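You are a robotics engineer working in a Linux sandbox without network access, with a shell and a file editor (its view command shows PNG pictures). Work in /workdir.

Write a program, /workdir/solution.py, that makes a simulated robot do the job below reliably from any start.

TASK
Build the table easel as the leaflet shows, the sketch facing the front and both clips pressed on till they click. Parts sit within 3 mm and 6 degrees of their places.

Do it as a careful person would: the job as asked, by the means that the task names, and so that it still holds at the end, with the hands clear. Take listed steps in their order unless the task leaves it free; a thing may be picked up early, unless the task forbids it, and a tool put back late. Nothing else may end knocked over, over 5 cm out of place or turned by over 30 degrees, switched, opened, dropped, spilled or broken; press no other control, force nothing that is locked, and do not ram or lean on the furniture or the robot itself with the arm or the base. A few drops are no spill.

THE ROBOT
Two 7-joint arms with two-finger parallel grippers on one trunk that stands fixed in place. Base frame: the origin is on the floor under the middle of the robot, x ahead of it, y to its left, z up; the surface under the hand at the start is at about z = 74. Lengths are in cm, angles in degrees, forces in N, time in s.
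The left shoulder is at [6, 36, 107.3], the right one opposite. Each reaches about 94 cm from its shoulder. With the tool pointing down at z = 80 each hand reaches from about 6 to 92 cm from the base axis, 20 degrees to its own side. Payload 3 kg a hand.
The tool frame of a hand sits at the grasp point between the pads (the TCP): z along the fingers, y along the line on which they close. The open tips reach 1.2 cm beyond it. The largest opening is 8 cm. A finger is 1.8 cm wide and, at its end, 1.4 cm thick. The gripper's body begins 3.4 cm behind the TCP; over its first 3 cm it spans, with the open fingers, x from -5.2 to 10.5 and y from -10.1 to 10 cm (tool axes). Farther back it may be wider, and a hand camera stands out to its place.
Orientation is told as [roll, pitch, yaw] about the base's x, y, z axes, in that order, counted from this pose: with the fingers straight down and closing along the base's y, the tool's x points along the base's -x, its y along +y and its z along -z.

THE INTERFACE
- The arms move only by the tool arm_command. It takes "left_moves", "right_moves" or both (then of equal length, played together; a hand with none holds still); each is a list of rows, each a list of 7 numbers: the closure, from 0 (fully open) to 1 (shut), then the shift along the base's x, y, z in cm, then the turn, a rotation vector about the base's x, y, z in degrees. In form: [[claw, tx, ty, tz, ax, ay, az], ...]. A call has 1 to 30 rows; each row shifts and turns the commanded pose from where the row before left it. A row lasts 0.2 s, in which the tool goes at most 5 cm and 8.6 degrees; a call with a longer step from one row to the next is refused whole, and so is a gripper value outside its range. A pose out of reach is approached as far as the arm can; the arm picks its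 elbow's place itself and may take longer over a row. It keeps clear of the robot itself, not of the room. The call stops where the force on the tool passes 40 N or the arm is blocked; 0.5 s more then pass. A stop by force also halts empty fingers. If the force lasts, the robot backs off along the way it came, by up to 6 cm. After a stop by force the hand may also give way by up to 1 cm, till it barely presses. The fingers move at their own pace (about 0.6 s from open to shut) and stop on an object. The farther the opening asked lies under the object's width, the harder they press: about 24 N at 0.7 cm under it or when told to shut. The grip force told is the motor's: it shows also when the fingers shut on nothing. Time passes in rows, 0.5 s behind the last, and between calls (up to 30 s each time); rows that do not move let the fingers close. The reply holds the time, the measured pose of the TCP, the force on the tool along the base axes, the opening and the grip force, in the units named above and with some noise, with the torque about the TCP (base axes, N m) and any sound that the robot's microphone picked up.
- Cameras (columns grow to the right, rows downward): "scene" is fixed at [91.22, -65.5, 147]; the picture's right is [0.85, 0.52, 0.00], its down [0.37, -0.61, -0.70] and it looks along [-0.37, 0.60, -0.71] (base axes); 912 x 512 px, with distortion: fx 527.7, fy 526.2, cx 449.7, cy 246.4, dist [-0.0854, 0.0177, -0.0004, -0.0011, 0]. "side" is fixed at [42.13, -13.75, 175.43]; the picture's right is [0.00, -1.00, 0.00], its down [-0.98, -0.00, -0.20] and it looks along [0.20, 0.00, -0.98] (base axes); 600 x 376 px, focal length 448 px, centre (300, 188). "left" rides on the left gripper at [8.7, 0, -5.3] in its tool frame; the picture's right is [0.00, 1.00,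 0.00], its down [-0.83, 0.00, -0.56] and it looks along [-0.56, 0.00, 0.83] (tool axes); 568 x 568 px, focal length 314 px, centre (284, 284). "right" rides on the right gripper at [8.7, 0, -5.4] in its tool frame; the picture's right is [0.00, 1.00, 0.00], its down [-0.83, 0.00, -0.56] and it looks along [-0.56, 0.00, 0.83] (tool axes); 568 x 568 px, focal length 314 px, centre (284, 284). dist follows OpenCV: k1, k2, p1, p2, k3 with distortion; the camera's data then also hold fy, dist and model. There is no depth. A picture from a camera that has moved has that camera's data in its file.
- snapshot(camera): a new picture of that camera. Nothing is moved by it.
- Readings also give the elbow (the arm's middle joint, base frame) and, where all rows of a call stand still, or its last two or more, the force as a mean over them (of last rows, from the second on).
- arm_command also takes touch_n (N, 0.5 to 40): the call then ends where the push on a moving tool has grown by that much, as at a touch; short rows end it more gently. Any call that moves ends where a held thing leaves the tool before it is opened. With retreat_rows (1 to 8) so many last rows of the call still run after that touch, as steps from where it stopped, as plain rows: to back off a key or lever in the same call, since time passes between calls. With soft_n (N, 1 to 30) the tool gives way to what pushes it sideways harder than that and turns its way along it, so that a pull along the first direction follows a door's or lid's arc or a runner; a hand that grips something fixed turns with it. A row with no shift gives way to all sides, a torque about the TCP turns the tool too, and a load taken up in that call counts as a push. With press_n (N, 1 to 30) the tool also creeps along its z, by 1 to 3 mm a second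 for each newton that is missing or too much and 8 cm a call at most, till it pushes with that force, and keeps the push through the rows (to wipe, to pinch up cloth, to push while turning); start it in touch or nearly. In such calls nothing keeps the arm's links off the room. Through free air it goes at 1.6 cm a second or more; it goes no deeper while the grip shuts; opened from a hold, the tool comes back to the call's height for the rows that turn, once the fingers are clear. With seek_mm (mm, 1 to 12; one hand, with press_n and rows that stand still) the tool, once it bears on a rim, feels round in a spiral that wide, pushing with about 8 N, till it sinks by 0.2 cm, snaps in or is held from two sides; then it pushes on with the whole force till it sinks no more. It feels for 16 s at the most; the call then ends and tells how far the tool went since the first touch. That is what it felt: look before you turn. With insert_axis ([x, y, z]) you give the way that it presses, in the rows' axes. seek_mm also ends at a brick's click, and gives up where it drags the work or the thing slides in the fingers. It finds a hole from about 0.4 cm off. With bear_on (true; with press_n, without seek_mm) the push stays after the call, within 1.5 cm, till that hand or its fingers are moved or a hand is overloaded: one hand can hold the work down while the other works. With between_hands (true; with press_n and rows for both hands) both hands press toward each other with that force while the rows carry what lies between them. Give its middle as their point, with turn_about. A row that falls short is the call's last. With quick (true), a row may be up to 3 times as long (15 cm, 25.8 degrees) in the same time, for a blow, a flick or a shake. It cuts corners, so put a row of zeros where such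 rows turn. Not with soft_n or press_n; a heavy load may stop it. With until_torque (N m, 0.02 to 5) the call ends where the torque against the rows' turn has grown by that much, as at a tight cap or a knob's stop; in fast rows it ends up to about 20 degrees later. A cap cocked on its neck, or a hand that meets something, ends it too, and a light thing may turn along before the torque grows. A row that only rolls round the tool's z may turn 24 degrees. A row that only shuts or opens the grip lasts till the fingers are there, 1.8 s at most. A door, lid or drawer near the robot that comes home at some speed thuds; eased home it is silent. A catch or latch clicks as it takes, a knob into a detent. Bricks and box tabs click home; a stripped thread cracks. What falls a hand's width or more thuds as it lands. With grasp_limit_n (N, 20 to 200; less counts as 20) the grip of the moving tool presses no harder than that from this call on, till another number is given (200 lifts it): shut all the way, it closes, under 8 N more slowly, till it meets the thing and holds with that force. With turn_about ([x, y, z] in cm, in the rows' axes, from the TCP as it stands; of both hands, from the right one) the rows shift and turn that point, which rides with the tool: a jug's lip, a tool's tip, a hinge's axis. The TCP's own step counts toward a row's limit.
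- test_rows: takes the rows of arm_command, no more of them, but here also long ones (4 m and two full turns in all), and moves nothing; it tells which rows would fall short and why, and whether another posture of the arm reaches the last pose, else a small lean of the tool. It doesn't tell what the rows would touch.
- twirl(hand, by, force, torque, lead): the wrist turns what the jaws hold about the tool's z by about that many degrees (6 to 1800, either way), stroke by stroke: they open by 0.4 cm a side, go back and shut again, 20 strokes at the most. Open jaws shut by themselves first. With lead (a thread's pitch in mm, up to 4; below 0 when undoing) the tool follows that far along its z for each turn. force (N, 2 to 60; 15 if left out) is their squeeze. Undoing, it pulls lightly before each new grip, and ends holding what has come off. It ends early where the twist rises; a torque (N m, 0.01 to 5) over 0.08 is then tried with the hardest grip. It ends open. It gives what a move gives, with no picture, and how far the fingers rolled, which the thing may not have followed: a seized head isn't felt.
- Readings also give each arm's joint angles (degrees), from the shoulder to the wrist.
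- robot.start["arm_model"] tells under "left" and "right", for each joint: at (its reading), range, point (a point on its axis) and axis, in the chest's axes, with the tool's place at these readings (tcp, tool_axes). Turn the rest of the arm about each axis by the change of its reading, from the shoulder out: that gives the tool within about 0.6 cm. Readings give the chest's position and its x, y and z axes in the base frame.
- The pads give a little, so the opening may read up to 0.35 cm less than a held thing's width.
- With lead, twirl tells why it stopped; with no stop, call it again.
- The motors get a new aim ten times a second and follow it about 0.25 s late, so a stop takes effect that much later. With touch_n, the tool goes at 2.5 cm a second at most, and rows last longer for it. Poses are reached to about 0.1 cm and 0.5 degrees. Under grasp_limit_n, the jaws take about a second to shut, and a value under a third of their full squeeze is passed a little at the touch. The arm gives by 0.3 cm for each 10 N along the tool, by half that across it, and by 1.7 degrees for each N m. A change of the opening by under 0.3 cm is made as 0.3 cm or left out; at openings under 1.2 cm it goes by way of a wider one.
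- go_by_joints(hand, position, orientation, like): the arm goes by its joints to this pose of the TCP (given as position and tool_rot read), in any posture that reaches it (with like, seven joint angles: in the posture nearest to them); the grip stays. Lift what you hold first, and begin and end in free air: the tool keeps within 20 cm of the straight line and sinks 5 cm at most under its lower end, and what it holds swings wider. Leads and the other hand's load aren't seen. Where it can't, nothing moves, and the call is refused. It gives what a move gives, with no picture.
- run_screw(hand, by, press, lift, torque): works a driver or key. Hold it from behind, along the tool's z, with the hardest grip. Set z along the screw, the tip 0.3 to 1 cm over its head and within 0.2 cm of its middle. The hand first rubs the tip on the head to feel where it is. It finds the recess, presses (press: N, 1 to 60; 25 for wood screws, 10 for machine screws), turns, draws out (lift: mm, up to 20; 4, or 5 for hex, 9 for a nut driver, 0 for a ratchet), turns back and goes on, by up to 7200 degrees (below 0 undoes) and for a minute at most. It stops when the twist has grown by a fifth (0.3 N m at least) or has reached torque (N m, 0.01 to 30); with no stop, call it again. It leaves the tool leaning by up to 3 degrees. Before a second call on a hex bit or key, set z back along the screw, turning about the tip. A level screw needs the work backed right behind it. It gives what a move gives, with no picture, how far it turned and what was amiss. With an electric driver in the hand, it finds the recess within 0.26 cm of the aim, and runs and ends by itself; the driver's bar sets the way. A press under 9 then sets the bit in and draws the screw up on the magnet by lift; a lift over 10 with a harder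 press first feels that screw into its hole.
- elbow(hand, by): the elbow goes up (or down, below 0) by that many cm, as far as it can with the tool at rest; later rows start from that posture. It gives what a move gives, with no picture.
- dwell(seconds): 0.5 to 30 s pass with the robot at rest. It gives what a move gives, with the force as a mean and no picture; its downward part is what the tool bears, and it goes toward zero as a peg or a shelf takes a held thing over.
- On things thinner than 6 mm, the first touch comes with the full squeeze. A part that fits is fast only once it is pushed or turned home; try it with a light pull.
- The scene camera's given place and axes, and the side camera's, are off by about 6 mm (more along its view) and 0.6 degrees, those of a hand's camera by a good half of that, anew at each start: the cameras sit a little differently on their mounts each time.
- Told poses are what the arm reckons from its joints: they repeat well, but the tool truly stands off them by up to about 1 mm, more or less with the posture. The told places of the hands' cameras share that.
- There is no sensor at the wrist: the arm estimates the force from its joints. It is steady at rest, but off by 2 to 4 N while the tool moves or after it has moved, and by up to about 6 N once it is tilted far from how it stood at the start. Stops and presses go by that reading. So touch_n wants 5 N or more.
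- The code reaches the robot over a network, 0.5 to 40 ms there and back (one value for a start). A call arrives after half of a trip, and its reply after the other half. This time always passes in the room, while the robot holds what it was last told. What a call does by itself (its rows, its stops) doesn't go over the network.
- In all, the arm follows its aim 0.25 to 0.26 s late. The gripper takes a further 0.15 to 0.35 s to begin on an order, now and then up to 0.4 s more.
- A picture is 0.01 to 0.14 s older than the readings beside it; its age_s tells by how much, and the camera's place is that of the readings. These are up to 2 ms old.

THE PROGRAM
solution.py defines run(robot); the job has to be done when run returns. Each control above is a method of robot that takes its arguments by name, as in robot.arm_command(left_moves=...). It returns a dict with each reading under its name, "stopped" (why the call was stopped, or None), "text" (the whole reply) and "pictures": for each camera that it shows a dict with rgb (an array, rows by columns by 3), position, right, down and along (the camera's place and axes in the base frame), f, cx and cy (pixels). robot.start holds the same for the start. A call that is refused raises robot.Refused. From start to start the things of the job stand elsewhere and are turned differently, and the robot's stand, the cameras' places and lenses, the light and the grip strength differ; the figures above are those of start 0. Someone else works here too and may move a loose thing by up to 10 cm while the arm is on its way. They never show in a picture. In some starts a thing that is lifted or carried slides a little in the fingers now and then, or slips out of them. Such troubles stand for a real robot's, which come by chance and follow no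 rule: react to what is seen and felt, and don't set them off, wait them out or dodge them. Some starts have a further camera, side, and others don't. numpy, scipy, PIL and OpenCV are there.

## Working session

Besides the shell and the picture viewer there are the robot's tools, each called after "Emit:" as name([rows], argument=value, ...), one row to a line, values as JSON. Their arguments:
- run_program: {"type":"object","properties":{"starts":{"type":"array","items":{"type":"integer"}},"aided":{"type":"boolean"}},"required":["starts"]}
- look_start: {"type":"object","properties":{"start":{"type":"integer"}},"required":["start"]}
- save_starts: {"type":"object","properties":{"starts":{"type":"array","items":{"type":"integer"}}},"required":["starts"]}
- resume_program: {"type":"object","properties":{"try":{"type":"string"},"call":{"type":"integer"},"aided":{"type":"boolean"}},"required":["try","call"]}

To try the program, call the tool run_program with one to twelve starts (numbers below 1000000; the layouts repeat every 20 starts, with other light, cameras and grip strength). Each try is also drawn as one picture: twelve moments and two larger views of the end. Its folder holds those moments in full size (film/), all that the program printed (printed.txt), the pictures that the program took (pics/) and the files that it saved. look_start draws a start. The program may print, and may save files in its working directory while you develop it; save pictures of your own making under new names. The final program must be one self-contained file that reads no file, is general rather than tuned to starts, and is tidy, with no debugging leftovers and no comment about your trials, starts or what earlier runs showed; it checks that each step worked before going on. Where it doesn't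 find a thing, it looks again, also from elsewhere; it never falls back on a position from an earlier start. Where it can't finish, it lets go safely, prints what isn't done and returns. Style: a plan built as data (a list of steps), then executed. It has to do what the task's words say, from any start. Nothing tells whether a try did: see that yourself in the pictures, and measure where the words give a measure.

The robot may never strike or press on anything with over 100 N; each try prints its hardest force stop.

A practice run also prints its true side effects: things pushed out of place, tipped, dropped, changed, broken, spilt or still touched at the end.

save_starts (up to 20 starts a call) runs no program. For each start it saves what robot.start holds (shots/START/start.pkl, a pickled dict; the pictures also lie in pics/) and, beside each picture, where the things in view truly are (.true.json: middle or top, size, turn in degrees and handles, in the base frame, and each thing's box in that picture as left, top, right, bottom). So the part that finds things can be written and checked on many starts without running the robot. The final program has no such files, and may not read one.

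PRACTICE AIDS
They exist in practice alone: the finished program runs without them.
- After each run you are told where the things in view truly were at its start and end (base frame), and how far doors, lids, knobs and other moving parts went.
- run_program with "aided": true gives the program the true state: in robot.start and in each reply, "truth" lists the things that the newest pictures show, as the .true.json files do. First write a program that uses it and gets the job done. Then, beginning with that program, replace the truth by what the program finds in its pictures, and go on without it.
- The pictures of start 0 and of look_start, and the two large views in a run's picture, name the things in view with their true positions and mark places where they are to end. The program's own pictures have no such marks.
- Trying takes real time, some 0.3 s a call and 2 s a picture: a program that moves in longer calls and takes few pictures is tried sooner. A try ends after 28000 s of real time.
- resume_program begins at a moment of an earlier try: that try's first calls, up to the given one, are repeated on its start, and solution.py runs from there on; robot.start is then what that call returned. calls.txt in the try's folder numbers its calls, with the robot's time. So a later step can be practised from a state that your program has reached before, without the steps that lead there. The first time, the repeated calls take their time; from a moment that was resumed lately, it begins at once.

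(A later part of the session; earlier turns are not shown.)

```bash
cd /workdir; cat src/i_bench.py src/f_arm.py
```

```text
# ---------------------------------------------------------------------------- the bench

KIT = {BASE: 1, RACK: 1, HOLDER: 1, SIDE: 2, BOARD: 1, CLIP: 2, LEDGE: 1, RAIL: 2, CUP: 1}
# Camera places for the left hand, with pitch and yaw; the right hand's are their mirror images.
LOOKOUTS = [((40, 26, 119), 24, 0), ((60, 24, 119), 24, 0), ((56, 32, 115), 12, -85), ((54, 14, 115), 15, 65)]
MORE_LOOKOUTS = [((34, 18, 116), 34, -35), ((70, 17, 118), 8, 0), ((48, 42, 117), 22, -45)]
CONFIRMED, CERTAIN = 0.5, 0.62
ABOUT_TURN = pose(axes=turn(Z, 180))


class Bench:
    """The table, what is known of the things on it, and the two hands that look at them."""

    def __init__(self, robot):
        readings = dict(robot.start)
        self.hands = [Hand(robot, name, readings) for name in ("left", "right")]
        self.hands[0].partner, self.hands[1].partner = reversed(self.hands)
        self.things, self.seated, self.pressed_on = [], {}, set()
        self.last_places, self.last_built = {}, []
        self.backdrop, self.bounds, self.bare = np.zeros((0, 3)), Bounds(0, np.inf, np.inf), np.zeros((0, 2))

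    def all_of(self, kind):
        return [thing for thing in self.things if thing.kind is kind]

    @property
    def base(self):
        if not self.all_of(BASE):
            raise Trouble("the base is not to be seen")
        return self.all_of(BASE)[0]

    def held(self, hand):
        return next((thing for thing in self.things if thing.hand is hand), None)

    # ---- moving about

    def room(self, *without):
        clouds = [apply(t.pose, t.kind.outline) for t in self.things if t not in without]
        return Room(np.vstack([self.backdrop, *clouds]), self.bounds)

    def outlines(self, steps):
        """Points on the parts of these steps as they will stand in the easel, and a little above."""
        return [apply(self.base.pose @ step.seat, step.kind.outline) + lift * Z for step in steps for lift in (0, 1)]

    def with_arm(self, room, hand):
        return room.plus(arm_points(hand.chain, hand.posture, hand.tool, hand.gap))

    def travel(self, hand, goal):
        thing = self.held(hand)
        room = self.with_arm(self.room(thing), hand.partner)
        gap = hand.gap if thing else max(hand.gap, WIDEST * (1 - hand.closure))
        load = thing and (thing.kind.solid, thing.frame)
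        route = next(filter(hand.can_follow, room.routes(hand, goal, gap, load)), None)
        if route is None:
            raise Trouble(f"there is no clear way for the {hand.name} hand")
        hand.move(*route, settle=1)
        if difference(hand.tool, goal)[0] > 1:
            raise Trouble(f"the {hand.name} hand fell short")

    def park(self, hand, insist=True):
        """Takes a hand out to its side, and the other one first if that is in its way."""
        goal = pose((36, 56 * hand.outward, 113), TOOL_DOWN)
        try:
            if difference(hand.tool, goal)[0] > 3:
                self.travel(hand, goal)
        except Trouble:
            if not insist:
                raise
            self.park(hand.partner, insist=False)
            self.travel(hand, goal)

    # ---- looking

    def survey(self):
        """Looks the table over from above, adjusts the cameras and finds everything."""
        for hand in self.hands:
            hand.move(shifted(hand.tool, Z * (113 - hand.tool[2, 3])))
        views = self.look_round(LOOKOUTS)
        for hand in self.hands:
            hand.table_shade = table_shade([view for view in views if view.hand is hand])
        hints = self.take_stock(views, self.hands)
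        self.backdrop, self.bounds, self.bare = Chart(views, self.things).backdrop()
        self.search(views, hints, self.hands)
        unknowns = {thing: at_rest(thing, 0.15, 1) for thing in self.things}
        unknowns.update({hand: mount_error(hand, 0.2, 0.2) for hand in self.hands})
        unknowns.update({view: Unknown(np.eye(4), 0.04, 0.05) for view in views})
        Fit(views, unknowns, self.things).refine(((6, 2.5), (4, 1.5), (4, 1.2))).commit()
        self.sort_out()

    def review(self, place=None, doubted=None):
        """Looks the table over again, closely at one place, and brings what is known of it up to date."""
        views = self.look_at(place) if place is not None else []
        for hand in self.hands:
            self.park(hand)
        views += self.look_round(LOOKOUTS)
        if doubted in self.things:
            self.reconsider(doubted, views)
        self.take_stock(views)
        if self.all_of(BASE) and not self.measure_easel(views, roughly=True):
            self.last_built = [(step.kind, step.seat) for step in PLAN if step.name in self.seated]
            self.forget(self.base, *self.seated.values())
            self.take_stock(views)
        for thing in sorted(self.things, key=lambda thing: list(KIT).index(thing.kind)):
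            if thing.hand is None:
                share, count = Fit(views, {thing: at_rest(thing, 0.05, 0.5)}, self.things).refine().support()[thing]
                if share < 0.6 and count > 20:
                    note("doubt", thing.kind.name, share, count)
                    self.reconsider(thing, views)
        self.search(views, self.take_stock(views))
        self.sort_out()
        for step in PLAN:  # dev
            if step.name in self.seated:  # dev
                thing, seat = self.seated[step.name], self.base.pose @ step.seat  # dev
                note("  seated", step.name, to_twist(inverse(seat) @ thing.pose @ nearest_twin(step.kind, thing.pose, seat)) * (1, 1, 1, 57.3, 57.3, 57.3))
        if not any(map(self.held, self.hands)):
            self.bare = Chart(views, self.things).backdrop()[2]

    def reconsider(self, thing, views):
        """Keeps a thing's pose, unless another one explains the pictures clearly better or none does.

        Little can be seen of a part that is built in, so it takes more to believe that it has left its seat.
        """
        present = Fit(views, {thing: at_rest(thing, 0.05, 0.5)}, self.things).refine().quality(thing)
        self.things.remove(thing)
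        quality, fit = self.find(thing.kind, views, [thing.pose])
        note("reconsider", thing.kind.name, present, quality)
        margin, least, gone = (0.25, CERTAIN, 0.2) if thing in self.seated.values() else (0.12, CONFIRMED, 0.3)
        if quality > max(present + margin, least):
            thing.frame = fit.commit().things[0].frame
            note("moved", thing.middle(), thing.pose[2, :3])
        elif present < gone:
            return self.forget(thing)
        self.things.append(thing)

    def forget(self, *things):
        self.last_places.update({thing.kind: thing.middle() for thing in things})
        self.things = [thing for thing in self.things if thing not in things]
        self.seated = {name: thing for name, thing in self.seated.items() if thing not in things}

    def sort_out(self):
        """Works out which parts are in their seats. Of a clip, only its click tells."""
        self.seated = {}
        for step in PLAN if self.all_of(BASE) else ():
            for thing in self.all_of(step.kind):
                there = thing.hand is None and apart(step.kind, thing.pose, self.seat(step)) < 1.5
                if there and (step.name in self.pressed_on if step.press else self.sits(thing, step)):
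                    self.seated[step.name] = thing

    def undone(self):
        return [step for step in PLAN if step.name not in {*self.seated, *self.pressed_on}]

    def sits(self, thing, step):
        """Whether a part is right down in its seat. It may lean there, as the rails will set a side upright."""
        seat = self.seat(step)
        miss = inverse(seat) @ thing.pose @ nearest_twin(step.kind, thing.pose, seat)
        feet = apply(miss, np.outer(step.notches, X)) - np.outer(step.notches, X)
        return (np.abs(feet + 0.15 * Z) < (0.3, 0.5, 0.35)).all() and difference(miss, np.eye(4))[1] < 5.5

    def look_round(self, lookouts):
        views, free = [], [hand for hand in self.hands if not self.held(hand)]
        for (x, y, z), pitch, yaw in lookouts:
            for hand in free:
                hand.move(hand.tool_for_camera((x, y * hand.outward, z), pitch, yaw * hand.outward))
            views += [hand.look() for hand in free]
        return views

    def look_at(self, place):
        """Close pictures of one place, from as many sides as a free hand can get to."""
        views = []
        for hand in sorted(self.hands, key=lambda hand: -hand.outward * place[1]):
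            if not self.held(hand) and len(views) < 2:
                self.park(hand.partner)
                for pitch, yaw in ((30, 0), (5, -70), (0, 0), (5, 70)):
                    along = (turn(Z, yaw) @ turn(Y, pitch) @ TOOL_DOWN @ hand.mount[:3, :3])[:, 2]
                    camera = (*place[:2], TABLE + 2) - 36 * along
                    with contextlib.suppress(Trouble):
                        self.travel(hand, hand.tool_for_camera(camera, pitch, yaw))
                        views.append(hand.look())
                self.park(hand)
        return views

    def missing(self):
        return [kind for kind, count in KIT.items() for _ in range(count - len(self.all_of(kind)))]

    def search(self, views, hints, hands=()):
        """Takes more pictures while something is missing: from elsewhere, and of what looked most like it."""
        for close in (True, False, True):
            if self.missing() and (hints or not close):
                for hand in self.hands:
                    self.park(hand)
                views += sum(map(self.look_at, hints[:2]), []) if close else self.look_round(MORE_LOOKOUTS)
                hints = self.take_stock(views, hands)

    def take_stock(self, views, hands=()):
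        """Looks in these pictures for all that is missing; gives the places where something is in doubt.

        A base that is found again brings along what was built on it.
        """
        hints = []
        for kind in (kind for kind in self.missing() if kind in self.missing()):
            quality, fit = self.find(kind, views, hands=hands if kind is BASE else ())
            if quality > CONFIRMED:
                self.things += fit.commit().things[:None if kind is BASE else 1]
                note("found", kind.name, quality, self.things[-1].middle(), self.things[-1].pose[2, :3])
            elif fit:
                hints.append(fit.things[0].middle())
        return hints

    def find(self, kind, views, former=(), hands=()):
        """The quality and the fit of the best pose for one more thing of this kind."""
        load = [(rider, seat) for rider, seat in STORED.get(kind, ()) if rider is not RAIL and not self.seated]
        load += self.last_built if kind is BASE else []
        best = 0.0, None
        for guesses, askew in self.guesses(kind, views, former):
            found = recognise(kind, guesses, views, self.things, load, hands, askew)
            best = found if found[0] > best[0] else best
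            note("seeking", kind.name, len(guesses), askew, best[0])
            if best[0] > CERTAIN or (best[0] > CONFIRMED and kind not in PINCHES):
                break
        return best

    def guesses(self, kind, views, former):
        """Lists of poses to try, and whether askew: the part's usual places, the table, on and against things."""
        seats = [stand.pose @ seat for stand in self.things for stored, seat in STORED.get(stand.kind, ())
                 if stored is kind]
        seats += [seat @ ABOUT_TURN for seat in seats if len(kind.twins) == 1]
        seats += [self.base.pose @ step.seat for step in PLAN if step.kind is kind and self.all_of(BASE)]
        seats = [seat for seat in seats if not crowded(Thing(kind, seat), self.all_of(kind), 0.3)]
        yield [*former, *seats], False
        chart, ways = Chart(views, self.things), resting(kind)
        lying = chart.guesses(kind, ways[1:], [TABLE], 6) if kind in PINCHES else []
        yield chart.guesses(kind, ways[:1], [TABLE], 8) + lying, False
        if kind in PINCHES:
            yield [*former, *seats], True
            place = apply(former[0], kind.solid.middle) if former else self.last_places.get(kind)
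            yield [] if place is None else chart.tumbled(kind, place, 4), True
            yield chart.guesses(kind, ways, [TABLE + 1.1, TABLE + 2.0], 8), True

    def relocate(self, thing, view, freedom=at_rest, wary=False):
        """Corrects a part's pose from a close picture; tells whether it is still there."""
        fit = Fit([view], {thing: freedom(thing, 0.5, 3)}, self.things)
        share, count = fit.search(pixels_for(1.5, thing, [view])).refine().support(wary)[thing]
        note("relocate", thing.kind.name, fit.colouring(thing), share, count, fit.twists()[:3], np.degrees(fit.twists()[3:]))
        there = share * count / (count + 4) > (0.55 if wary else 0.42) and fit.colouring(thing) > 0.3
        if there:
            fit.commit()
        return there

    def refit(self, thing, views, slight, *large):
        """Adjusts a part's pose slightly, or by much if that explains the pictures clearly better.

        Gives the share of its edges that the pictures then confirm.
        """
        best = Fit(views, {thing: slight}, self.things).refine()
        share, count = best.support(inner=0.3)[thing]
        for unknown in large:
            fit = Fit(views, {thing: unknown}, self.things).search(36).refine()
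            support = fit.support(inner=0.3)[thing]
            if support[0] > share + 0.04 + 2 / (count + 1) and unknown.plausible():
                note("refit", thing.kind.name, share, support, fit.twists()[:3], np.degrees(fit.twists()[3:]))
                best, (share, count) = fit, support
            if share > 0.82:
                break
        best.commit()
        return share

    def measure_easel(self, views, held=None, roughly=False):
        """Corrects the poses of the base, the parts on it and a part in a hand; tells whether the easel is there.

        All pictures but the first may be a little out, as the two arms don't reckon quite alike.
        """
        base, riders = self.base, dict.fromkeys(self.seated.values(), self.base)
        if roughly:
            Fit(views, {base: at_rest(base, 0.5, 1.6)}, self.things, riders).search(20).commit()
        unknowns = {self.seated[step.name]: in_seat(self.seated[step.name], base.pose @ step.seat)
                    for step in PLAN if step.name in self.seated}
        unknowns.update({view: Unknown(view.hand.mount, 0.08, 0.12) for view in views[1:]})
        unknowns.update({base: at_rest(base, 0.12, 0.4)} | ({held: in_fingers(held, 0.1, 1)} if held else {}))
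        fit = Fit(views, unknowns, self.things, riders).refine(((9, 3.5), (5, 2), (4, 1.2)))
        support = fit.support(wary=False)
        note("measure", *(f"{t.kind.name[:2]} {support[t][0]:.2f}/{support[t][1]}" for t in support),
             *(unknowns[v].twist[:3] for v in views[1:2]))
        shares, counts = np.transpose([support[thing] for thing in support if thing is not held])
        fit.commit()
        return shares @ counts > CONFIRMED * counts.sum()

    def bearings(self, step):
        """The points at which a part touches others in its seat: as planned, and as those parts truly stand."""
        points, planned, actual = apply(self.base.pose @ step.seat, step.kind.outline), [], []
        earlier = itertools.takewhile(lambda other: other is not step, PLAN)
        bearers = [(self.base.pose @ done.seat, self.seated[done.name]) for done in earlier if done.name in self.seated]
        for place, bearer in [(self.base.pose, self.base), *bearers]:
            planned.append(points[bearer.kind.solid.distance(apply(inverse(place), points)) < 0.3])
            stands = bearer.pose @ nearest_twin(bearer.kind, bearer.pose, place)
            actual.append(apply(stands @ inverse(place), planned[-1]))
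        return np.vstack(planned), np.vstack(actual)

    def seat(self, step):
        """Where a part has to go: its place in the plan, moved as the parts that bear it are."""
        planned, actual = self.bearings(step)
        if not len(planned):
            return self.base.pose @ step.seat
        spin = Rotation.align_vectors(actual - actual.mean(0), planned - planned.mean(0))[0].as_matrix()
        return pose(actual.mean(0), spin) @ pose(-planned.mean(0)) @ self.base.pose @ step.seat

    def spots(self, thing, way):
        """Sites on the bare table, the most open ones first, at which a part could be set down this way up."""
        before = itertools.takewhile(lambda step: step.kind is not thing.kind, self.undone())
        room, bare, solid = self.room(thing).plus(*self.outlines(before)), cKDTree(self.bare), thing.kind.solid
        tall = cKDTree(room.points[room.points[:, 2] > TABLE + 3, :2])
        middles = sorted(self.bare[::23], key=lambda at: 0.15 * np.linalg.norm(at - (55, 0))
                         - min(tall.query(at)[0], 18) - 1.5 * min(room.inland(at), 10))
        extent = np.vstack([block(*zip(solid.low - 1.5, solid.high + 1.5)), thing.kind.skin[::9]])
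        chosen, spots = [], []
        for middle in middles:
            if len(spots) < 200 and all(np.linalg.norm(middle - other) > 6 for other in chosen):
                frames = [pose((*middle, TABLE), turn(Z, yaw)) @ way for yaw in np.arange(0, 360, 22.5)]
                frames = [frame for frame in frames if bare.query(apply(frame, extent)[:, :2])[0].max() < CELL
                          and room.clearance(solid, shifted(frame, Z)) > 0.99]
                chosen += [middle] * bool(frames)
                spots += frames
        return [Site(thing.kind, spot, room, depth=0.5) for spot in spots]


# ---------------------------------------------------------------------------- arms

WIDEST = 8.0
EASY_POSTURE = np.array([10.0, 10.0, 0.0, 115.0, 0.0, 55.0, -45.0])


class Trouble(Exception):
    """A step did not go as planned."""


class Mislaid(Trouble):
    """Things on the table don't stand as they were believed to."""


def reading_pose(reading, name):
    axes = Rotation.from_euler("xyz", reading[name + "_tool_rot"], degrees=True).as_matrix()
    return pose(reading[name + "_position"], axes @ TOOL_DOWN)


def between(a, b, part):
    """The pose that lies this part of the way from a to b."""
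    spin = Rotation.from_matrix(b[:3, :3] @ a[:3, :3].T).as_rotvec()
    return pose(a[:3, 3] + part * (b[:3, 3] - a[:3, 3]), Rotation.from_rotvec(part * spin).as_matrix() @ a[:3, :3])


def divided(path, cm, degrees):
    """The path after its first pose, in steps no longer than these."""
    steps = []
    for a, b in zip(path, path[1:]):
        far, angle = difference(a, b)
        count = int(max(far / cm, angle / degrees)) + 1
        steps += [between(a, b, (i + 1) / count) for i in range(count)]
    return steps


class Chain:
    """The joints of one arm. Works on many postures at once."""

    def __init__(self, model, chest):
        self.at = np.array(model["at"])
        self.low, self.high = np.array(model["range"]).T
        self.points = apply(chest, model["point"])
        self.axes = unit(np.array(model["axis"]) @ chest[:3, :3].T)
        self.tool = chest @ pose(model["tcp"], Rotation.from_matrix(np.transpose(model["tool_axes"])).as_matrix())

    def forward(self, postures):
        """Tool poses, and a point and the axis of every joint."""
        angles = np.radians(postures - self.at)
        frame = np.tile(np.eye(4), (len(angles), 1, 1))
        points, axes = [], []
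        for angle, point, axis in zip(angles.T, self.points, self.axes):
            points.append(frame[:, :3, :3] @ point + frame[:, :3, 3])
            axes.append(frame[:, :3, :3] @ axis)
            joint = np.tile(np.eye(4), (len(angles), 1, 1))
            joint[:, :3, :3] = Rotation.from_rotvec(angle[:, None] * axis).as_matrix()
            joint[:, :3, 3] = point - joint[:, :3, :3] @ point
            frame = frame @ joint
        return frame @ self.tool, np.stack(points, 1), np.stack(axes, 1)

    def solve(self, targets, seeds=None, margin=7.0):
        """Postures with the elbow up for these tool poses, and which of them are reached."""
        targets = np.asarray(targets)
        low, high = self.low + margin, self.high - margin
        low[3] = 38.0
        postures = self.guess(targets) if seeds is None else np.array(seeds, float)
        for step in range(40):
            postures = np.clip(postures, low, high)
            tools, points, axes = self.forward(postures)
            spin = Rotation.from_matrix(targets[:, :3, :3] @ tools[:, :3, :3].transpose(0, 2, 1)).as_rotvec()
            miss = np.c_[targets[:, :3, 3] - tools[:, :3, 3], 25 * spin]
            size = np.linalg.norm(miss, axis=1)
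            if size.max() < 0.02 and step > 3:
                break
            slopes = np.concatenate([np.cross(axes, tools[:, None, :3, 3] - points), 25 * axes], axis=2)
            drift = np.radians(EASY_POSTURE - postures) * (0, 0, 0.2, 0, 0, 0, 0) * (step < 25)
            wanted = miss * np.minimum(1, 15 / (size + 1e-9))[:, None] - np.einsum("nj,njk->nk", drift, slopes)
            normal = slopes.transpose(0, 2, 1) @ slopes + 3 * np.eye(6)
            postures = postures + np.degrees(drift + (slopes @ np.linalg.solve(normal, wanted[:, :, None]))[:, :, 0])
        return postures, size < 0.15

    def guess(self, targets):
        """The easy posture, swung toward each target and with the hand rolled to suit it."""
        postures = np.tile(EASY_POSTURE, (len(targets), 1))
        way = targets[:, :3, 3] - 20 * targets[:, :3, 2] - self.points[0]
        postures[:, 0] = np.degrees(np.arctan2(way[:, 1], way[:, 0])) * np.sign(self.axes[0, 2])
        tools, _, axes = self.forward(postures)
        spin = Rotation.from_matrix(targets[:, :3, :3] @ tools[:, :3, :3].transpose(0, 2, 1)).as_quat()
        roll = 2 * np.degrees(np.arctan2((spin[:, :3] * axes[:, 6]).sum(1), spin[:, 3]))
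        postures[:, 6] += (roll + 180) % 360 - 180
        return postures


class Hand:
    """One arm with its gripper and camera."""

    def __init__(self, robot, name, readings):
        self.robot, self.name, self.readings = robot, name, readings
        chest = pose(readings["chest position"], np.transpose(readings["chest axes"]))
        self.chain = Chain(readings["arm_model"][name], chest)
        self.outward = np.sign(self.chain.points[0, 1])
        picture = robot.snapshot(camera=name)["pictures"][name]
        self.told_mount = inverse(self.tool) @ camera_pose(picture)
        self.mount = self.told_mount.copy()
        self.closure = max(0.0, 1 - self.gap / WIDEST)
        self.aim = self.tool
        self.partner = self.table_shade = None
        self.clicked = False

    @property
    def tool(self):
        return reading_pose(self.readings, self.name)

    @property
    def gap(self):
        return self.readings[self.name + "_finger_gap"]

    @property
    def posture(self):
        return np.array(self.readings[self.name + "_joint angles"])

    @property
    def force(self):
        return np.array(self.readings[self.name + "_wrist_force"])

    def call(self, control, **arguments):
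        try:
            reply = getattr(self.robot, control)(**arguments)
        except self.robot.Refused as refusal:
            raise Trouble(f"the robot refused a call: {refusal}") from refusal
        self.readings.update(reply)
        self.clicked |= any(sound in str(reply.get("heard")) for sound in ("snap", "click"))
        if "heard" in reply:  # dev
            note("heard", reply["heard"])
        return reply

    def rows(self, path):
        rows = []
        for a, b in zip([self.aim] + path, path):
            spin = Rotation.from_matrix(b[:3, :3] @ a[:3, :3].T).as_rotvec(degrees=True)
            rows.append([float(v) for v in (self.closure, *(b[:3, 3] - a[:3, 3]), *spin)])
        return rows

    def can_follow(self, path):
        """Asks the robot whether its joints and its other arm allow this path."""
        rows = self.rows(path[::-(len(path) // 30 + 1)][::-1])
        return "fall short" not in self.call("test_rows", **{self.name + "_moves": rows})["text"]

    def move(self, *waypoints, pace=4.5, settle=0, **options):
        """Goes through these tool poses; tells whether a touch, if one was to be felt for, ended the move."""
        rows = self.rows(divided([self.aim, *waypoints], pace, 8.0) + [waypoints[-1]] * settle)
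        for first in range(0, len(rows), 30):
            reply = self.call("arm_command", **{self.name + "_moves": rows[first:first + 30]}, **options)
            if reply["stopped"]:
                break
        far, angle = difference(waypoints[-1], self.tool)
        self.aim = between(waypoints[-1], self.tool, 1 if reply["stopped"] or far > 0.4 or angle > 1.5 else 0.25)
        if reply["stopped"] and ("touch_n" not in options or "left the tool" in reply["stopped"]):
            raise Trouble(reply["stopped"])
        return bool(reply["stopped"])

    def creep(self, goal, touch_n=7):
        """A short, slow move that also makes up for what the arm has fallen short so far."""
        self.aim = between(self.aim, self.tool, 0.3)
        return self.move(goal, pace=0.15, settle=1, touch_n=touch_n)

    def stay(self, rows=1, **options):
        still = [float(self.closure)] + [0.0] * 6
        reply = self.call("arm_command", **{self.name + "_moves": [still] * rows}, **options)
        if options or reply["stopped"]:
            self.aim = self.tool
        return reply

    def open_to(self, gap):
        self.closure = float(np.clip(1 - gap / WIDEST, 0, 1))
        return self.stay()

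    def look(self):
        return View(self.robot.snapshot(camera=self.name)["pictures"][self.name], self)

    def tool_for_camera(self, position, pitch, yaw):
        """The tool pose with the camera at this place; at pitch 34 it looks straight down."""
        axes = turn(Z, yaw) @ turn(Y, pitch) @ TOOL_DOWN
        return pose(np.asarray(position, float) - axes @ self.mount[:3, 3], axes)
```

```bash
cd /workdir; cat src/g_room.py src/h_grips.py
```

```text
# ---------------------------------------------------------------------------- keeping clear

GRIPPER_POINTS = GRIPPER.outline(1.0)
BALL = 6.5
ROOMY = 1.5


def arm_balls(chain, posture):
    """The middles of balls that cover the wrist and the forearm."""
    (tool,), (points,), (axes,) = chain.forward(posture[None])
    wrist, forearm = points[4], unit(points[3] - points[4])
    spots = [wrist + along * forearm + across * axes[5] for along in (0, 9) for across in (-5, 0, 5)]
    return np.array(spots + [wrist + 18 * forearm, wrist + 27 * forearm, points[3], apply(tool, -20 * Z)])


@functools.cache
def finger_points(gap):
    return fingers(gap).outline(0.4)


def arm_points(chain, posture, tool, gap):
    """Points over a whole arm, for the other one to keep clear of."""
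    ball = BALL * unit(Solid([block((-1, 1), (-1, 1), (-1, 1))]).skin(0.5)[0])
    return np.vstack([apply(tool, GRIPPER_POINTS), apply(tool, finger_points(round(gap, 1))),
                      *(middle + ball for middle in arm_balls(chain, posture))])


class Room:
    """What a hand and its load must keep clear of: the table, the wall and a cloud of points."""

    def __init__(self, points, bounds, grace=0.0):
        self.points, self.bounds, self.grace = points, bounds, grace

    def plus(self, *clouds):
        return Room(np.vstack([self.points, *clouds]), self.bounds, self.grace)

    def eased(self):
        """The same room with narrower margins, so that a plan under way is not given up for a hair's breadth."""
        return Room(self.points, self.bounds, 0.12)

    def inland(self, points):
        """How far points lie within the table's open edges."""
        return np.minimum(points[..., 0] - self.bounds.front, self.bounds.left - points[..., 1])

    def clearance(self, solid, frame, enough=3.0):
        """The distance of a solid at this pose from everything, as far as it is less than enough."""
        corners = apply(frame, solid.corners)
        near = self.points
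        for axis, low, high in zip((2, 1, 0), corners.min(0)[::-1] - enough, corners.max(0)[::-1] + enough):
            near = near[(near[:, axis] > low) & (near[:, axis] < high)]
        return min(corners[:, 2].min() - TABLE + 0.1, self.bounds.wall - 1.5 - corners[:, 0].max(),
                   solid.distance(apply(inverse(frame), near)).min(initial=enough))

    def arm_clearance(self, chain, posture):
        balls = arm_balls(chain, posture)
        near = self.points[self.points[:, 2] > balls[:, 2].min() - BALL - 3]
        nearest = cdist(balls, near).min() if len(near) else np.inf
        return min(nearest, balls[:, 2].min() - TABLE, self.bounds.wall - balls[:, 0].max()) - BALL

    def spare(self, tool, gap, load=None):
        """The clearances of the gripper's body, the fingers and the load: a solid and its pose in the tool."""
        return np.array([self.clearance(GRIPPER, tool), self.clearance(fingers(round(gap, 1)), tool),
                         self.clearance(load[0], tool @ load[1]) if load else 3])

    def way_out(self, tool, legs, gap, load=None):
        """Follows legs, each a direction and a length, and goes on along the last until there is room.

        Gives the cost of the way's narrowness and the poses at its bends and its end.
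        """
        tightest, path = self.spare(tool, gap, load), []
        least = np.array([0.3, 0.12, min(-0.2, tightest[2] - 0.1)]) - self.grace
        for direction, length in legs:
            last = len(path) == len(legs) - 1
            for far in np.arange(0, 24 + 25 * self.grace if last else length, 1.5):
                spare = self.spare(shifted(tool, far * direction), gap, load)
                tightest = np.minimum(tightest, spare)
                if (tightest < least).any():
                    return np.inf, None
                if last and far >= length and spare.min() >= ROOMY:
                    cost = np.maximum((ROOMY, 0.45, -1) - tightest, 0) ** 2 @ (0.6, 6, 0)
                    return cost, path + [shifted(tool, far * direction)]
            tool = shifted(tool, length * direction)
            path.append(tool)
        return np.inf, None

    def routes(self, hand, goal, gap, load=None):
        """Ways to a goal that keep clear. Those that take a load toward the table's edge come last."""
        risky = []
        for route in self.clear_routes(hand, goal, gap, load):
            inland = self.inland(np.array([hand.tool, *route])[:, :3] @ load[1] @ (*load[0].middle, 1)) if load else [0]
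            if min(inland) > min(inland[0], inland[-1], 12) - 1.5:
                yield route
            else:
                risky.append((-min(inland), route))
        yield from (route for _, route in sorted(risky, key=lambda entry: entry[0]))

    def clear_routes(self, hand, goal, gap, load):
        """Tool poses along ways to a goal: low and direct ones first, then some that dodge."""
        chain, start = hand.chain, hand.tool
        (last,), (reached,) = chain.solve([goal], margin=2.0)
        at_ends = [self.spare(end, gap, load) - 0.4 for end in (start, goal)]
        arm_needs = min(0, self.arm_clearance(chain, hand.posture) - 0.4)
        dodges = (0 * Y, 16 * hand.outward * Y, -10 * start[:3, 2], 10 * hand.outward * Y - 10 * X)
        for margin, dodge in itertools.product((2.5, 1.0), dodges) if reached else ():
            for height in (0, *np.arange(min(start[2, 3], goal[2, 3]) + 4, 130, 4)):
                raised = [shifted(end, Z * max(height - end[2, 3], 0)) for end in (shifted(start, dodge), goal)]
                corners = [hand.posture, *chain.solve(raised, [hand.posture, last], margin=2.0)[0], last]
                postures = np.vstack([np.linspace(a, b, int(np.abs(b - a).max() / 2) + 2)[1:]
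                                      for a, b in zip(corners, corners[1:])])
                tools = chain.forward(postures)[0]
                needed = np.minimum(margin, np.minimum(*(
                    spare + 0.1 * np.linalg.norm(tools[:, :3, 3] - end[:3, 3], axis=1)[:, None]
                    for spare, end in zip(at_ends, (start, goal)))))
                if all((self.spare(tool, gap, load) >= least).all() and self.arm_clearance(chain, posture) > arm_needs
                       for tool, posture, least in zip(tools, postures, needed)):
                    yield thinned([start, *tools[:-1], goal])
                    break


def thinned(path):
    """As few of a path's poses as leave each step within one row."""
    kept = [path[0]]
    for here, after in zip(path[1:], path[2:]):
        far, angle = difference(kept[-1], after)
        if far > 4.2 or angle > 7.8:
            kept.append(here)
    return kept[1:] + [path[-1]]


# ---------------------------------------------------------------------------- choosing a grip

# tool, closing: the tool's pose in the part's frame once it is held, and while the fingers close on it;
# slack: how much wider than the part they open for it; rock: by how many degrees it can rock between the pads.
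FIRM, HINGED, WEDGED = 0.4, 2.0, 5.0
Grip = namedtuple("Grip", "tool closing width cost slack rock", defaults=[1.6, FIRM])
# A part in a hinged grip swings down, unless it is kept this near to upright: the cosine of its tilt.
HANGING = 0.93

# Where each part can be pinched: the point between the pads, the line on which they close, the width, a cost.
PINCHES = {
    SIDE: [((0, 0.7, 12.3), X, 0.9, 0)]
    + [((0, y, z), X, 0.9, 4) for y, z in ((-4.6, 2), (4.8, 2), (0, 1.2), (2.4, 9))],
    RAIL: [((x, 0, z), Y, 0.9, 0.3 * abs(x) + cost) for x in (0, -0.6, 0.6, -3, 3, -7.5, 7.5)
           for z, cost in ((1.8, 0), (2.6, 0.4), (1.0, 2))],
    LEDGE: [((x, 0, z), Y, 2.9, 0.1 * abs(x) + cost) for x in (0, -4, 4, -8.3, 8.3, -8.8, 8.8)
            for z, cost in ((1.5, 0), (1.8, 0.3), (0.6, 2))],
    BOARD: [((x, 0, z), Y, 0.6, 0.2 * abs(x) + z - 13.3) for x in (0, -2.5, 2.5, -8.3, 8.3) for z in (13.3, 14.1)]
    + [((x, 0, z), Y, 0.6, 4) for x, z in ((-8.3, 8), (8.3, 8), (-8.3, 1.4), (0, 1.4), (8.3, 1.4))],
    CLIP: [((x, 0, 2.0), Y, 1.3, 3 * abs(x)) for x in (0, -0.4, 0.4, -0.9, 0.9)] + [((0, 0, 0.9), Y, 1.3, 4)],
    CUP: [(x * np.cross(across, Z) + z * Z, across, 3.6, 0.3 * abs(x) + cost) for across in (X, Y)
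          for x in (0, -1.1, 1.1) for z, cost in ((4.6, 0), (5.3, 0.3), (6.0, 0.8), (0.8, 3))]
    + [(y * across + 5.2 * Z, across, 0.25, 2) for across in (X, Y) for y in (-1.675, 1.675)],
}
# A light bar that stands close to something may be taken askew: it tips into line with the pads.
SKEWS = {RAIL: (0, -15, 15), LEDGE: (0, -12, 12)}
# The same for parts that lie flat, which only the fingertips get round. A side's upright is a wedge, and of
# the board they get only the ears beside its notches, which turn between them as on a hinge.
WEDGE = turn(X, -7.7) @ Y
TIP_PINCHES = {
    SIDE: [((0, -3.9, 1.8), Z, 3.6, 1), ((0, 5.2, 2.3), Z, 4.6, 2)]
    + [((0, 0.13 + 0.1375 * z, z), WEDGE, 7.1 - 0.273 * z, 2) for z in (6.3, 8.5, 11)],
    RAIL: [((x, 0, 1.4), Z, 2.8, 1 + 0.1 * abs(x)) for x in (0, -2, 2, -4.3, 4.3, -7.4, 7.4, -7.9, 7.9)],
    LEDGE: [((x, 0, 1.15), Z, 2.3, 1 + 0.1 * abs(x)) for x in (0, -4, 4, -8.5, 8.5)],
    CLIP: [((0, 0, z), X, 3.0, 1) for z in (1.3, 1.9)] + [((0, 0, 1.3), Z, 2.6, 1)],
    CUP: [((0, 0, 3.0), Z, 6.0, 3)],
    BOARD: [((x, 0, 16.05), X, 2.4, 1) for x in (-8.3, 8.3)],
}
SLANTS = (-48, -42, -34, -25, -17, -8, 0, 8, 17, 25, 34, 42, 48)


def tool_axes(across, along):
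    """The two ways to hold the tool along one line and close it along another: with the camera to either side."""
    return [np.c_[np.cross(way, along), way, along] for way in (across, -across)]


@functools.cache
def grips(kind):
    """All grips on a part: each pinch from every direction."""
    found = []
    for (point, across, width, cost), skew in itertools.product(PINCHES[kind], SKEWS.get(kind, (0,))):
        for along in (turn(across, degrees) @ -Z for degrees in np.arange(0, 360, 7.5)):
            if not skew or along[2] < -0.8:
                found += [Grip(pose(point, axes), pose(point, turn(X, skew) @ axes), width, cost + abs(skew) / 5)
                          for axes in tool_axes(across, along)]
    thin = X if kind is SIDE else Y
    for (point, across, width, cost), down in itertools.product(TIP_PINCHES.get(kind, ()), (thin, -thin)):
        for degrees, slack in itertools.product((0,) if kind is BOARD else SLANTS, (1.6, 0.7)):
            along, slant = turn(across, degrees) @ down, np.tan(np.radians(degrees))
            tips = point + (kind.solid.high @ thin - 0.2) * down + 1.2 * slant * np.cross(across, down)
            tcp = tips - (1.2 + 0.9 * abs(slant)) * along
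            rock = HINGED if kind is BOARD else WEDGED if across is WEDGE else FIRM
            found += [Grip(pose(tcp, axes), pose(tcp, axes), width, cost + (degrees / 35) ** 2 + 1.6 - slack, slack,
                           rock) for axes in tool_axes(across, along)]
    return found


def lean(tool):
    return np.degrees(np.arccos(np.clip(-tool[..., 2, 2], -1, 1)))


def strain(hand, tools, most_lean=62):
    """Postures for these tool poses and what each costs; out of reach costs without end."""
    tools = np.asarray(tools)
    postures, costs = np.zeros((len(tools), 7)), np.full(len(tools), np.inf)
    upright = lean(tools) < most_lean
    if upright.any():
        found, reached = hand.chain.solve(tools[upright])
        room = np.minimum(found - hand.chain.low, hand.chain.high - found).min(1)
        cost = (lean(tools[upright]) / 35) ** 2 + (np.maximum(25 - room, 0) / 12) ** 2
        cost += (np.maximum(60 - found[:, 3], 0) / 15) ** 2 + (np.maximum(np.abs(found[:, 4]) - 40, 0) / 50) ** 2
        cost += np.maximum(-hand.outward * tools[upright, 1, 3], 0) / 25
        postures[upright], costs[upright] = found, np.where(reached, cost, np.inf)
    return postures, costs


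def cheapest(options, extra_cost, count=1, limit=14.0):
    """The best of some (cost, option) pairs, with a further cost that is worked out only where it can matter."""
    best = []
    for cost, option in sorted(options, key=lambda entry: entry[0]):
        if cost >= limit:
            break
        cost += extra_cost(option)
        if cost < limit:
            best = sorted(best + [(cost, option)], key=lambda entry: entry[0])[:count]
            limit = best[-1][0] if len(best) == count else limit
    return best


def failures(setbacks, hand, grip):
    """How many of these failed moves were made by this hand with a grip like this one."""
    return sum(move.hand is hand and np.less(difference(move.grip.tool, grip.tool), (3, 25)).all() for move in setbacks)


class Site:
    """A pose from which a part is taken or to which it is put, with the ways to it for a hand.

    The part comes out of it along `out`, and is free once it has gone as far as `depth`.
    """

    def __init__(self, kind, frame, room, out=Z, depth=1.5, taking=False, hold=FIRM, setbacks=()):
        self.kind, self.frame, self.room, self.out, self.depth, self.taking = kind, frame, room, out, depth, taking
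        self.grips = [grip for grip in grips(kind) if grip.rock == hold]
        self.setbacks, self.known = setbacks, {}

    def tool(self, grip):
        return self.frame @ (grip.closing if self.taking else grip.tool)

    def gap(self, grip):
        return grip.width + (grip.slack if self.taking else 1.0)

    def strains(self, hand, some):
        return strain(hand, np.reshape([self.tool(grip) for grip in some], (-1, 4, 4)))[1]

    def within_reach(self, hand):
        """The grips that this hand can have here, as far as its joints go, and their costs."""
        if hand not in self.known:
            costs = self.strains(hand, self.grips)
            costs += [grip.cost + 3 * max(failures(self.setbacks, hand, grip) - 1, 0) for grip in self.grips]
            self.known[hand] = [grip for grip, cost in zip(self.grips, costs) if cost < np.inf], costs[costs < np.inf]
        return self.known[hand]

    def remembered(self, topic, grip, work_out):
        key = topic, grip.slack, self.tool(grip).tobytes()
            self.known[key] = work_out(self.tool(grip))

    def empty_way(self, grip):
        """The cost and the poses of the open hand's way out, which is also its way in."""
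        def work_out(tool):
            part = apply(self.frame, self.kind.outline)
            if not self.taking:
                part = part[(GRIPPER.distance(apply(inverse(tool), part)) > ROOMY) & (grip.rock != HINGED)]
            return self.room.plus(part).way_out(tool, [(-tool[:3, 2], 6)], self.gap(grip))
        return self.remembered("empty", grip, work_out)

    def loaded_way(self, grip):
        """The same for the hand with the part in it."""
        load, free = (self.kind.solid, inverse(grip.tool)), (self.out, self.depth + 0.4)
        return self.remembered("loaded", grip, lambda tool: min(
            (self.room.way_out(tool, [free, (way, 1.5)], grip.width, load) for way in (self.out, -tool[:3, 2])),
            key=lambda found: found[0]))

    def cost(self, hand, grip, loaded=True):
        """What the narrowness here costs with this grip; without end if the hand or its arm has no room."""
        if grip.rock == HINGED and not self.taking and self.frame[2, 2] < HANGING:
            return np.inf
        cost, path = self.empty_way(grip)
        if path and loaded:
            more, lifting = self.loaded_way(grip)
            cost, path = cost + more, lifting and path + lifting

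        def arm_follows(tool):
            postures, reached = hand.chain.solve([tool, *path], margin=6 - 25 * self.room.grace)
            clearance = min(self.room.arm_clearance(hand.chain, posture) for posture in postures)
            return reached.all() and np.ptp(postures, axis=0).max() < 90 and clearance > 1.5 - 8 * self.room.grace
        return cost if path and self.remembered(hand.name, grip, arm_follows) else np.inf


class InHand:
    """Takes the place of the site that a part comes from, when a hand holds it already."""

    def __init__(self, thing, room):
        self.kind, self.room, self.hand = thing.kind, room, thing.hand
        self.grips = [thing.grip._replace(tool=inverse(thing.frame))]
        far, angle = difference(thing.grip.tool, self.grips[0].tool)
        self.grips += [thing.grip] * int(far < 0.4 and angle < 5)

    def within_reach(self, hand):
        some = self.grips if hand is self.hand else []
        return some, 3.0 * np.arange(len(some))

    def cost(self, hand, grip):
        return 0.0


# ---------------------------------------------------------------------------- planning a move

# A hand with this grip brings the part to a site. There the other hand may take it over, with the onward grip.
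Move = namedtuple("Move", "action hand grip site onward", defaults=[None])

# Balls that cover a gripper, as middle and radius, and places at which the two hands can meet.
GRIPPER_BALLS = np.array([(0, y, -7, 4.0) for y in (-7.5, -4, 0, 4, 7.5)] + [(0, y, -1.5, 1.8) for y in (-2, 2)]
                         + [(0, 0, z, 6.5) for z in (-15, -22)] + [(9.2, 0, -6.4, 3.0), (-3.5, 0, -6.4, 2.8)])
HANDS_APART = 2.0
MEETING_PLACES = list(itertools.product((46, 56, 66), (-10, 0, 10), (94, 101, 108)))


def shortlist(hands, site, count, way=None):
    """The cheapest hands and grips for one site alone; if a way up is given, such as can set the part down so."""
    options = [(cost, (hand, grip)) for hand in hands for grip, cost in zip(*site.within_reach(hand))
               if way is None or fits_on_table(way @ grip.tool, grip.width)]
    return cheapest(options, lambda option: site.cost(*option), count)


def fits_on_table(tool, gap):
    """Whether a hand at this pose over a level top leans little enough and keeps off that top."""
    return lean(tool) < 56 and min(apply(tool, solid.corners)[:, 2].min() for solid in (GRIPPER, fingers(gap))) > 0.05


def direct(hands, source, targets):
    """The cheapest move that brings a part straight to one of the targets."""
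    options = []
    for hand in hands:
        some, costs = source.within_reach(hand)
        options += [(cost, Move("put in", hand, grip, target)) for target in targets
                    for grip, cost in zip(some, costs + target.strains(hand, some)) if grip.rock != WEDGED]

    def narrowness(move):
        if move.site.empty_way(move.grip)[0] == np.inf:
            return np.inf
        return source.cost(move.hand, move.grip) + move.site.cost(move.hand, move.grip)
    return cheapest(options, narrowness)


def setting_down(hands, source, way, spots_for):
    """The cheapest move that sets a part down this way up at a spot on the table."""
    holds = shortlist(hands, source, 25, way)
    spots = spots_for(way) if holds else []
    options = [(cost + more, Move("set down", hand, grip, spot)) for cost, (hand, grip) in holds if spots
               for spot, more in zip(spots, strain(hand, [spot.tool(grip) for spot in spots])[1])]
    return cheapest(options, lambda move: move.site.cost(move.hand, move.grip), limit=24)


def by_way_of(hands, source, targets, way, spots_for):
    """The same for a spot from which another grip leads to one of the targets."""
    firsts = shortlist(hands, source, 25, way)
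    seconds = [entry for target in targets if firsts for entry in shortlist(hands, target, 5, way)]
    spots = spots_for(way) if seconds else []
    if not spots:
        return []
    ups = [Site(spot.kind, spot.frame, spot.room, depth=spot.depth, taking=True) for spot in spots]
    putting, taking = (
        np.array([cost + strain(hand, [site.tool(grip) for site in sites])[1] for cost, (hand, grip) in holds])
        for holds, sites in ((firsts, spots), (seconds, ups)))
    least = putting.min(0) + taking.min(0)
    moves = {}

    def narrowness(i):
        down = cheapest(zip(putting[:, i], (hold for _, hold in firsts)), lambda hold: spots[i].cost(*hold))
        up = down and cheapest(zip(taking[:, i], (hold for _, hold in seconds)), lambda hold: ups[i].cost(*hold))
        moves[i] = down and Move("set down", *down[0][1], spots[i])
        return down[0][0] + up[0][0] - least[i] if up else np.inf
    return [(cost, moves[i]) for cost, i in cheapest(zip(least, range(len(spots))), narrowness, limit=24)]


def crowding(ours, theirs):
    """What it costs to have two grippers on a part at once, for every pair of these grips."""
    radii, costs = GRIPPER_BALLS[:, 3], []
    balls = np.vstack([apply(grip.tool, GRIPPER_BALLS[:, :3]) for grip in theirs])
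    ways = np.array([grip.tool[:3, 2] for grip in theirs])
    for grip in ours:
        gaps = (cdist(balls, apply(grip.tool, GRIPPER_BALLS[:, :3])) - radii).min(1).reshape(len(theirs), -1)
        gaps, angles = (gaps - radii).min(1), np.degrees(np.arccos(np.clip(ways @ grip.tool[:3, 2], -1, 1)))
        costs.append(np.where(gaps > HANDS_APART, np.maximum(6 - gaps, 0) ** 2 / 4, np.inf)
                     + np.maximum(angles - 100, 0) / 20)
    return np.array(costs)


def from_hand_to_hand(hands, source, targets, and_back=False):
    """The cheapest move to the other hand, which takes the part with a grip that leads to one of the targets.

    With `and_back` it takes it with one from which the first hand can get such a grip.
    """
    options = []
    for giver, taker in (hands, hands[::-1]):
        firsts, putter = shortlist([giver], source, 60), giver if and_back else taker
        lasts = [entry for target in targets if firsts for entry in shortlist([putter], target, 60)]
        if lasts:
            (here, givings), (there, takings) = (
                (np.array([cost for cost, _ in some]), [grip for _, (_, grip) in some]) for some in (firsts, lasts))
            if and_back:
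                middles = [grip for grip in grips(source.kind) if grip.slack > 1 and grip.rock == FIRM]
                there = (crowding(takings, middles) + there[:, None]).min(0) + [grip.cost / 4 for grip in middles]
                takings = middles
            costs = here[:, None] + there + crowding(givings, takings)
            options += [(costs[i, j], (giver, givings[i], taker, takings[j])) for i, j in np.argwhere(costs < 25)]
    found, tried = [], []
    for cost, (giver, giving, taker, taking) in sorted(options, key=lambda entry: entry[0])[:2000]:
        relation = inverse(giving.tool) @ taking.tool
        if len(found) < 4 and len(tried) < 25 and not any(
                hand is giver and difference(relation, other)[1] < 12 for hand, other in tried):
            tried.append((giver, relation))
            found += [(cost + more, Move("hand over", giver, giving, site, taking))
                      for more, site in meeting(source, giver, giving, taker, taking)]
    return sorted(found, key=lambda entry: entry[0])[:1]


def meeting(source, giver, giving, taker, taking):
    """The best site in the air for a handover: both tools lean alike, each to the side of its own arm."""
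    across = unit(apply(giving.tool, -20 * Z) - apply(taking.tool, -20 * Z)) * giver.outward
    ahead = unit(np.cross(across, 0.01 * taking.tool[:3, 0] - giving.tool[:3, 2] - taking.tool[:3, 2]))
    centred = pose(axes=[ahead, across, np.cross(ahead, across)]) @ pose(-(giving.tool + taking.tool)[:3, 3] / 2)
    frames = [pose(place, turn(Z, yaw) @ turn(Y, pitch)) @ centred
              for place in MEETING_PLACES for yaw in range(-50, 51, 25) for pitch in range(0, 360, 30)]
    (givers, here), (takers, there) = (strain(hand, np.array(frames) @ grip.tool, most_lean=95)
                                       for hand, grip in ((giver, giving), (taker, taking)))

    def narrowness(i):
        if cdist(arm_balls(giver.chain, givers[i]), arm_balls(taker.chain, takers[i])).min() < 2 * BALL + 4:
            return np.inf
        cost = Site(source.kind, frames[i], source.room, depth=0).cost(giver, giving)
        for hand, grip, other, theirs, posture in ((taker, taking, giver, giving, givers[i]),
                                                   (giver, giving, taker, taking, takers[i])):
            if cost < np.inf:
                room = source.room.plus(arm_points(other.chain, posture, frames[i] @ theirs.tool, theirs.width + 1.0))
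                cost += Site(source.kind, frames[i], room, taking=hand is taker).cost(hand, grip, loaded=False)
        return cost
    middles = np.array(frames)[:, :3] @ (*source.kind.solid.middle, 1)
    costs = here + there + (middles[:, 2] - TABLE) / 20 + np.maximum(16 - source.room.inland(middles), 0) / 2
    likely = sorted((cost, i) for i, cost in enumerate(costs) if giving.rock != HINGED or frames[i][2, 2] > HANGING)
    return [(cost, Site(source.kind, frames[i], source.room, depth=0))
            for cost, i in cheapest(likely[:40], narrowness, limit=30)]


def hoisted(hands, source):
    """The cheapest move that lifts a lying board by one of its ears, till it hangs free."""
    site = Site(source.kind, source.frame, source.room, depth=19, taking=True, hold=HINGED, setbacks=source.setbacks)
    return [(cost, Move("hoist", *hold, site)) for cost, hold in shortlist(hands, site, 1)]


def presses(kind, frame):
    """Poses of the nearly shut fingers just over a lying part, from which their tips can come down on it."""
    skin, middle, found = apply(frame, kind.skin), apply(frame, kind.skin.mean(0)), []
    top = skin[kind.skin_normals @ frame[2, :3] > 0.7]
    reach = np.linalg.norm(top - middle, axis=1).max()
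    for offset in [0 * X] + [way * reach * 0.55 for way in (X, -X, Y, -Y, Z, -Z)] * int(reach > 6):
        aim = middle + frame[:3, :3] @ offset
        near = top[np.linalg.norm((top - aim)[:, :2], axis=1) < 1.7]
        if len(near) and (not offset.any() or abs(frame[2, :3] @ unit(offset)) < 0.7):
            spot = np.r_[aim[:2], near[:, 2].max() + 0.5]
            for yaw, tilt in itertools.product(range(0, 360, 15), (0, -17, 17, -34, 34)):
                axes = turn(Z, yaw) @ turn(Y, tilt) @ TOOL_DOWN
                tool = inverse(frame) @ pose(spot - axes @ (-0.9 * np.sign(tilt), 0, 1.2), axes)
                found.append(Grip(tool, tool, 0.0, offset.any() + abs(tilt) / 20, 1.2))
    return found


def dragged(hands, source, bare):
    """The best move that slides a lying part into the open: if it can, to where the fingers get round it."""
    kind, start, room = source.kind, source.frame, source.room
    corners, middle = apply(start, kind.solid.corners), apply(start, kind.skin.mean(0))
    near = room.points[np.linalg.norm(room.points - middle, axis=1) < 30]
    low, others = near[near[:, 2] < corners[:, 2].max() + 0.5], cKDTree(near)
    free = cKDTree(np.vstack([bare, apply(start, kind.skin)[:, :2]]))
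    some = presses(kind, start) if corners[:, 2].min() < TABLE + 2.5 and np.ptp(corners[:, 2]) < 5.5 else []
    holds = cheapest([(cost + press.cost, (hand, press)) for hand in hands if some
                      for press, cost in zip(some, source.strains(hand, some))],
                     lambda hold: source.cost(*hold, loaded=False), count=30)
    if not holds:
        return []

    def leeway(frame):
        return kind.solid.distance(apply(inverse(frame), low)).min(initial=3)

    def openness(frame):
        return np.minimum(others.query(apply(frame, kind.skin[::5]) + Z)[0], 8).mean()
    ends, least = [], min(leeway(start), 0.4) - 0.15
    for heading, far, spin in itertools.product(range(0, 360, 10), (2.5, 4.5, 7, 10, 14), (0, -25, 25)):
        end = pose(middle + far * turn(Z, heading) @ X, turn(Z, spin)) @ pose(-middle) @ start
        gain = openness(end) - openness(start)
        if (gain > 0.2 and free.query(apply(end, kind.solid.corners)[:, :2])[0].max() < 0.9
                and all(leeway(frame) > least for frame in divided([start, end], 1, 6))):
            ends.append((far / 5 + abs(spin) / 20 - gain, end))
    found = []
    for cost, end in sorted(ends, key=lambda entry: entry[0])[:24]:
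        way = [Site(kind, frame, room, taking=True) for frame in divided([start, end], 3, 15)]
        for pressing, hold in cheapest(holds, lambda hold: max(site.cost(*hold, loaded=False) for site in way[::-1])):
            there = Site(kind, settled(kind, end), room, taking=True, hold=HINGED if kind is BOARD else FIRM)
            pinches = shortlist(hands, there, 1)
            found.append((cost + pressing + (pinches[0][0] if pinches else 15), Move("drag", *hold, way[-1])))
    return sorted(found, key=lambda entry: entry[0])[:1]


def lookouts(hand, room, hiders, points, blind):
    """Tool poses, well apart, from which a free hand sees these points, looking across the direction `blind`."""
    angles = list(itertools.product(range(0, 360, 15), (110, 125, 140), range(0, 360, 45)))
    cameras = [(far, pose(points.mean(0) - far * axes[:, 2], axes @ turn(X, aside)))
               for axes in Rotation.from_euler("ZXZ", angles, degrees=True).as_matrix()
               for far in (22, 27, 33, 40) for aside in (8, -20)]
    tools = np.array([camera for _, camera in cameras]) @ inverse(hand.mount)
    sights = unit(points.mean(0) - np.array([camera[:3, 3] for _, camera in cameras]))
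    postures, costs = strain(hand, tools)
    costs = 0.3 * costs + [(far / 20) ** 2 for far, _ in cameras] + 6 * (sights @ blind) ** 2 + 2 * sights[:, 2] ** 2

    @functools.cache
    def hindrance(i):
        if room.spare(tools[i], WIDEST).min() < 3 or room.arm_clearance(hand.chain, postures[i]) < 3.5:
            return np.inf
        seen_from = inverse(cameras[i][1])
        solids = [(solid, seen_from @ frame) for solid, frame in hiders + [(fingers(WIDEST), tools[i])]]
        return 7 * (first_hit(solids, apply(seen_from, points)) < 0.99).mean()
    for _ in range(4):
        for _, i in cheapest(zip(costs, range(len(tools))), hindrance):
            costs[np.linalg.norm(tools[:, :3, 3] - tools[i, :3, 3], axis=1) < 14] = np.inf
            yield tools[i]
```

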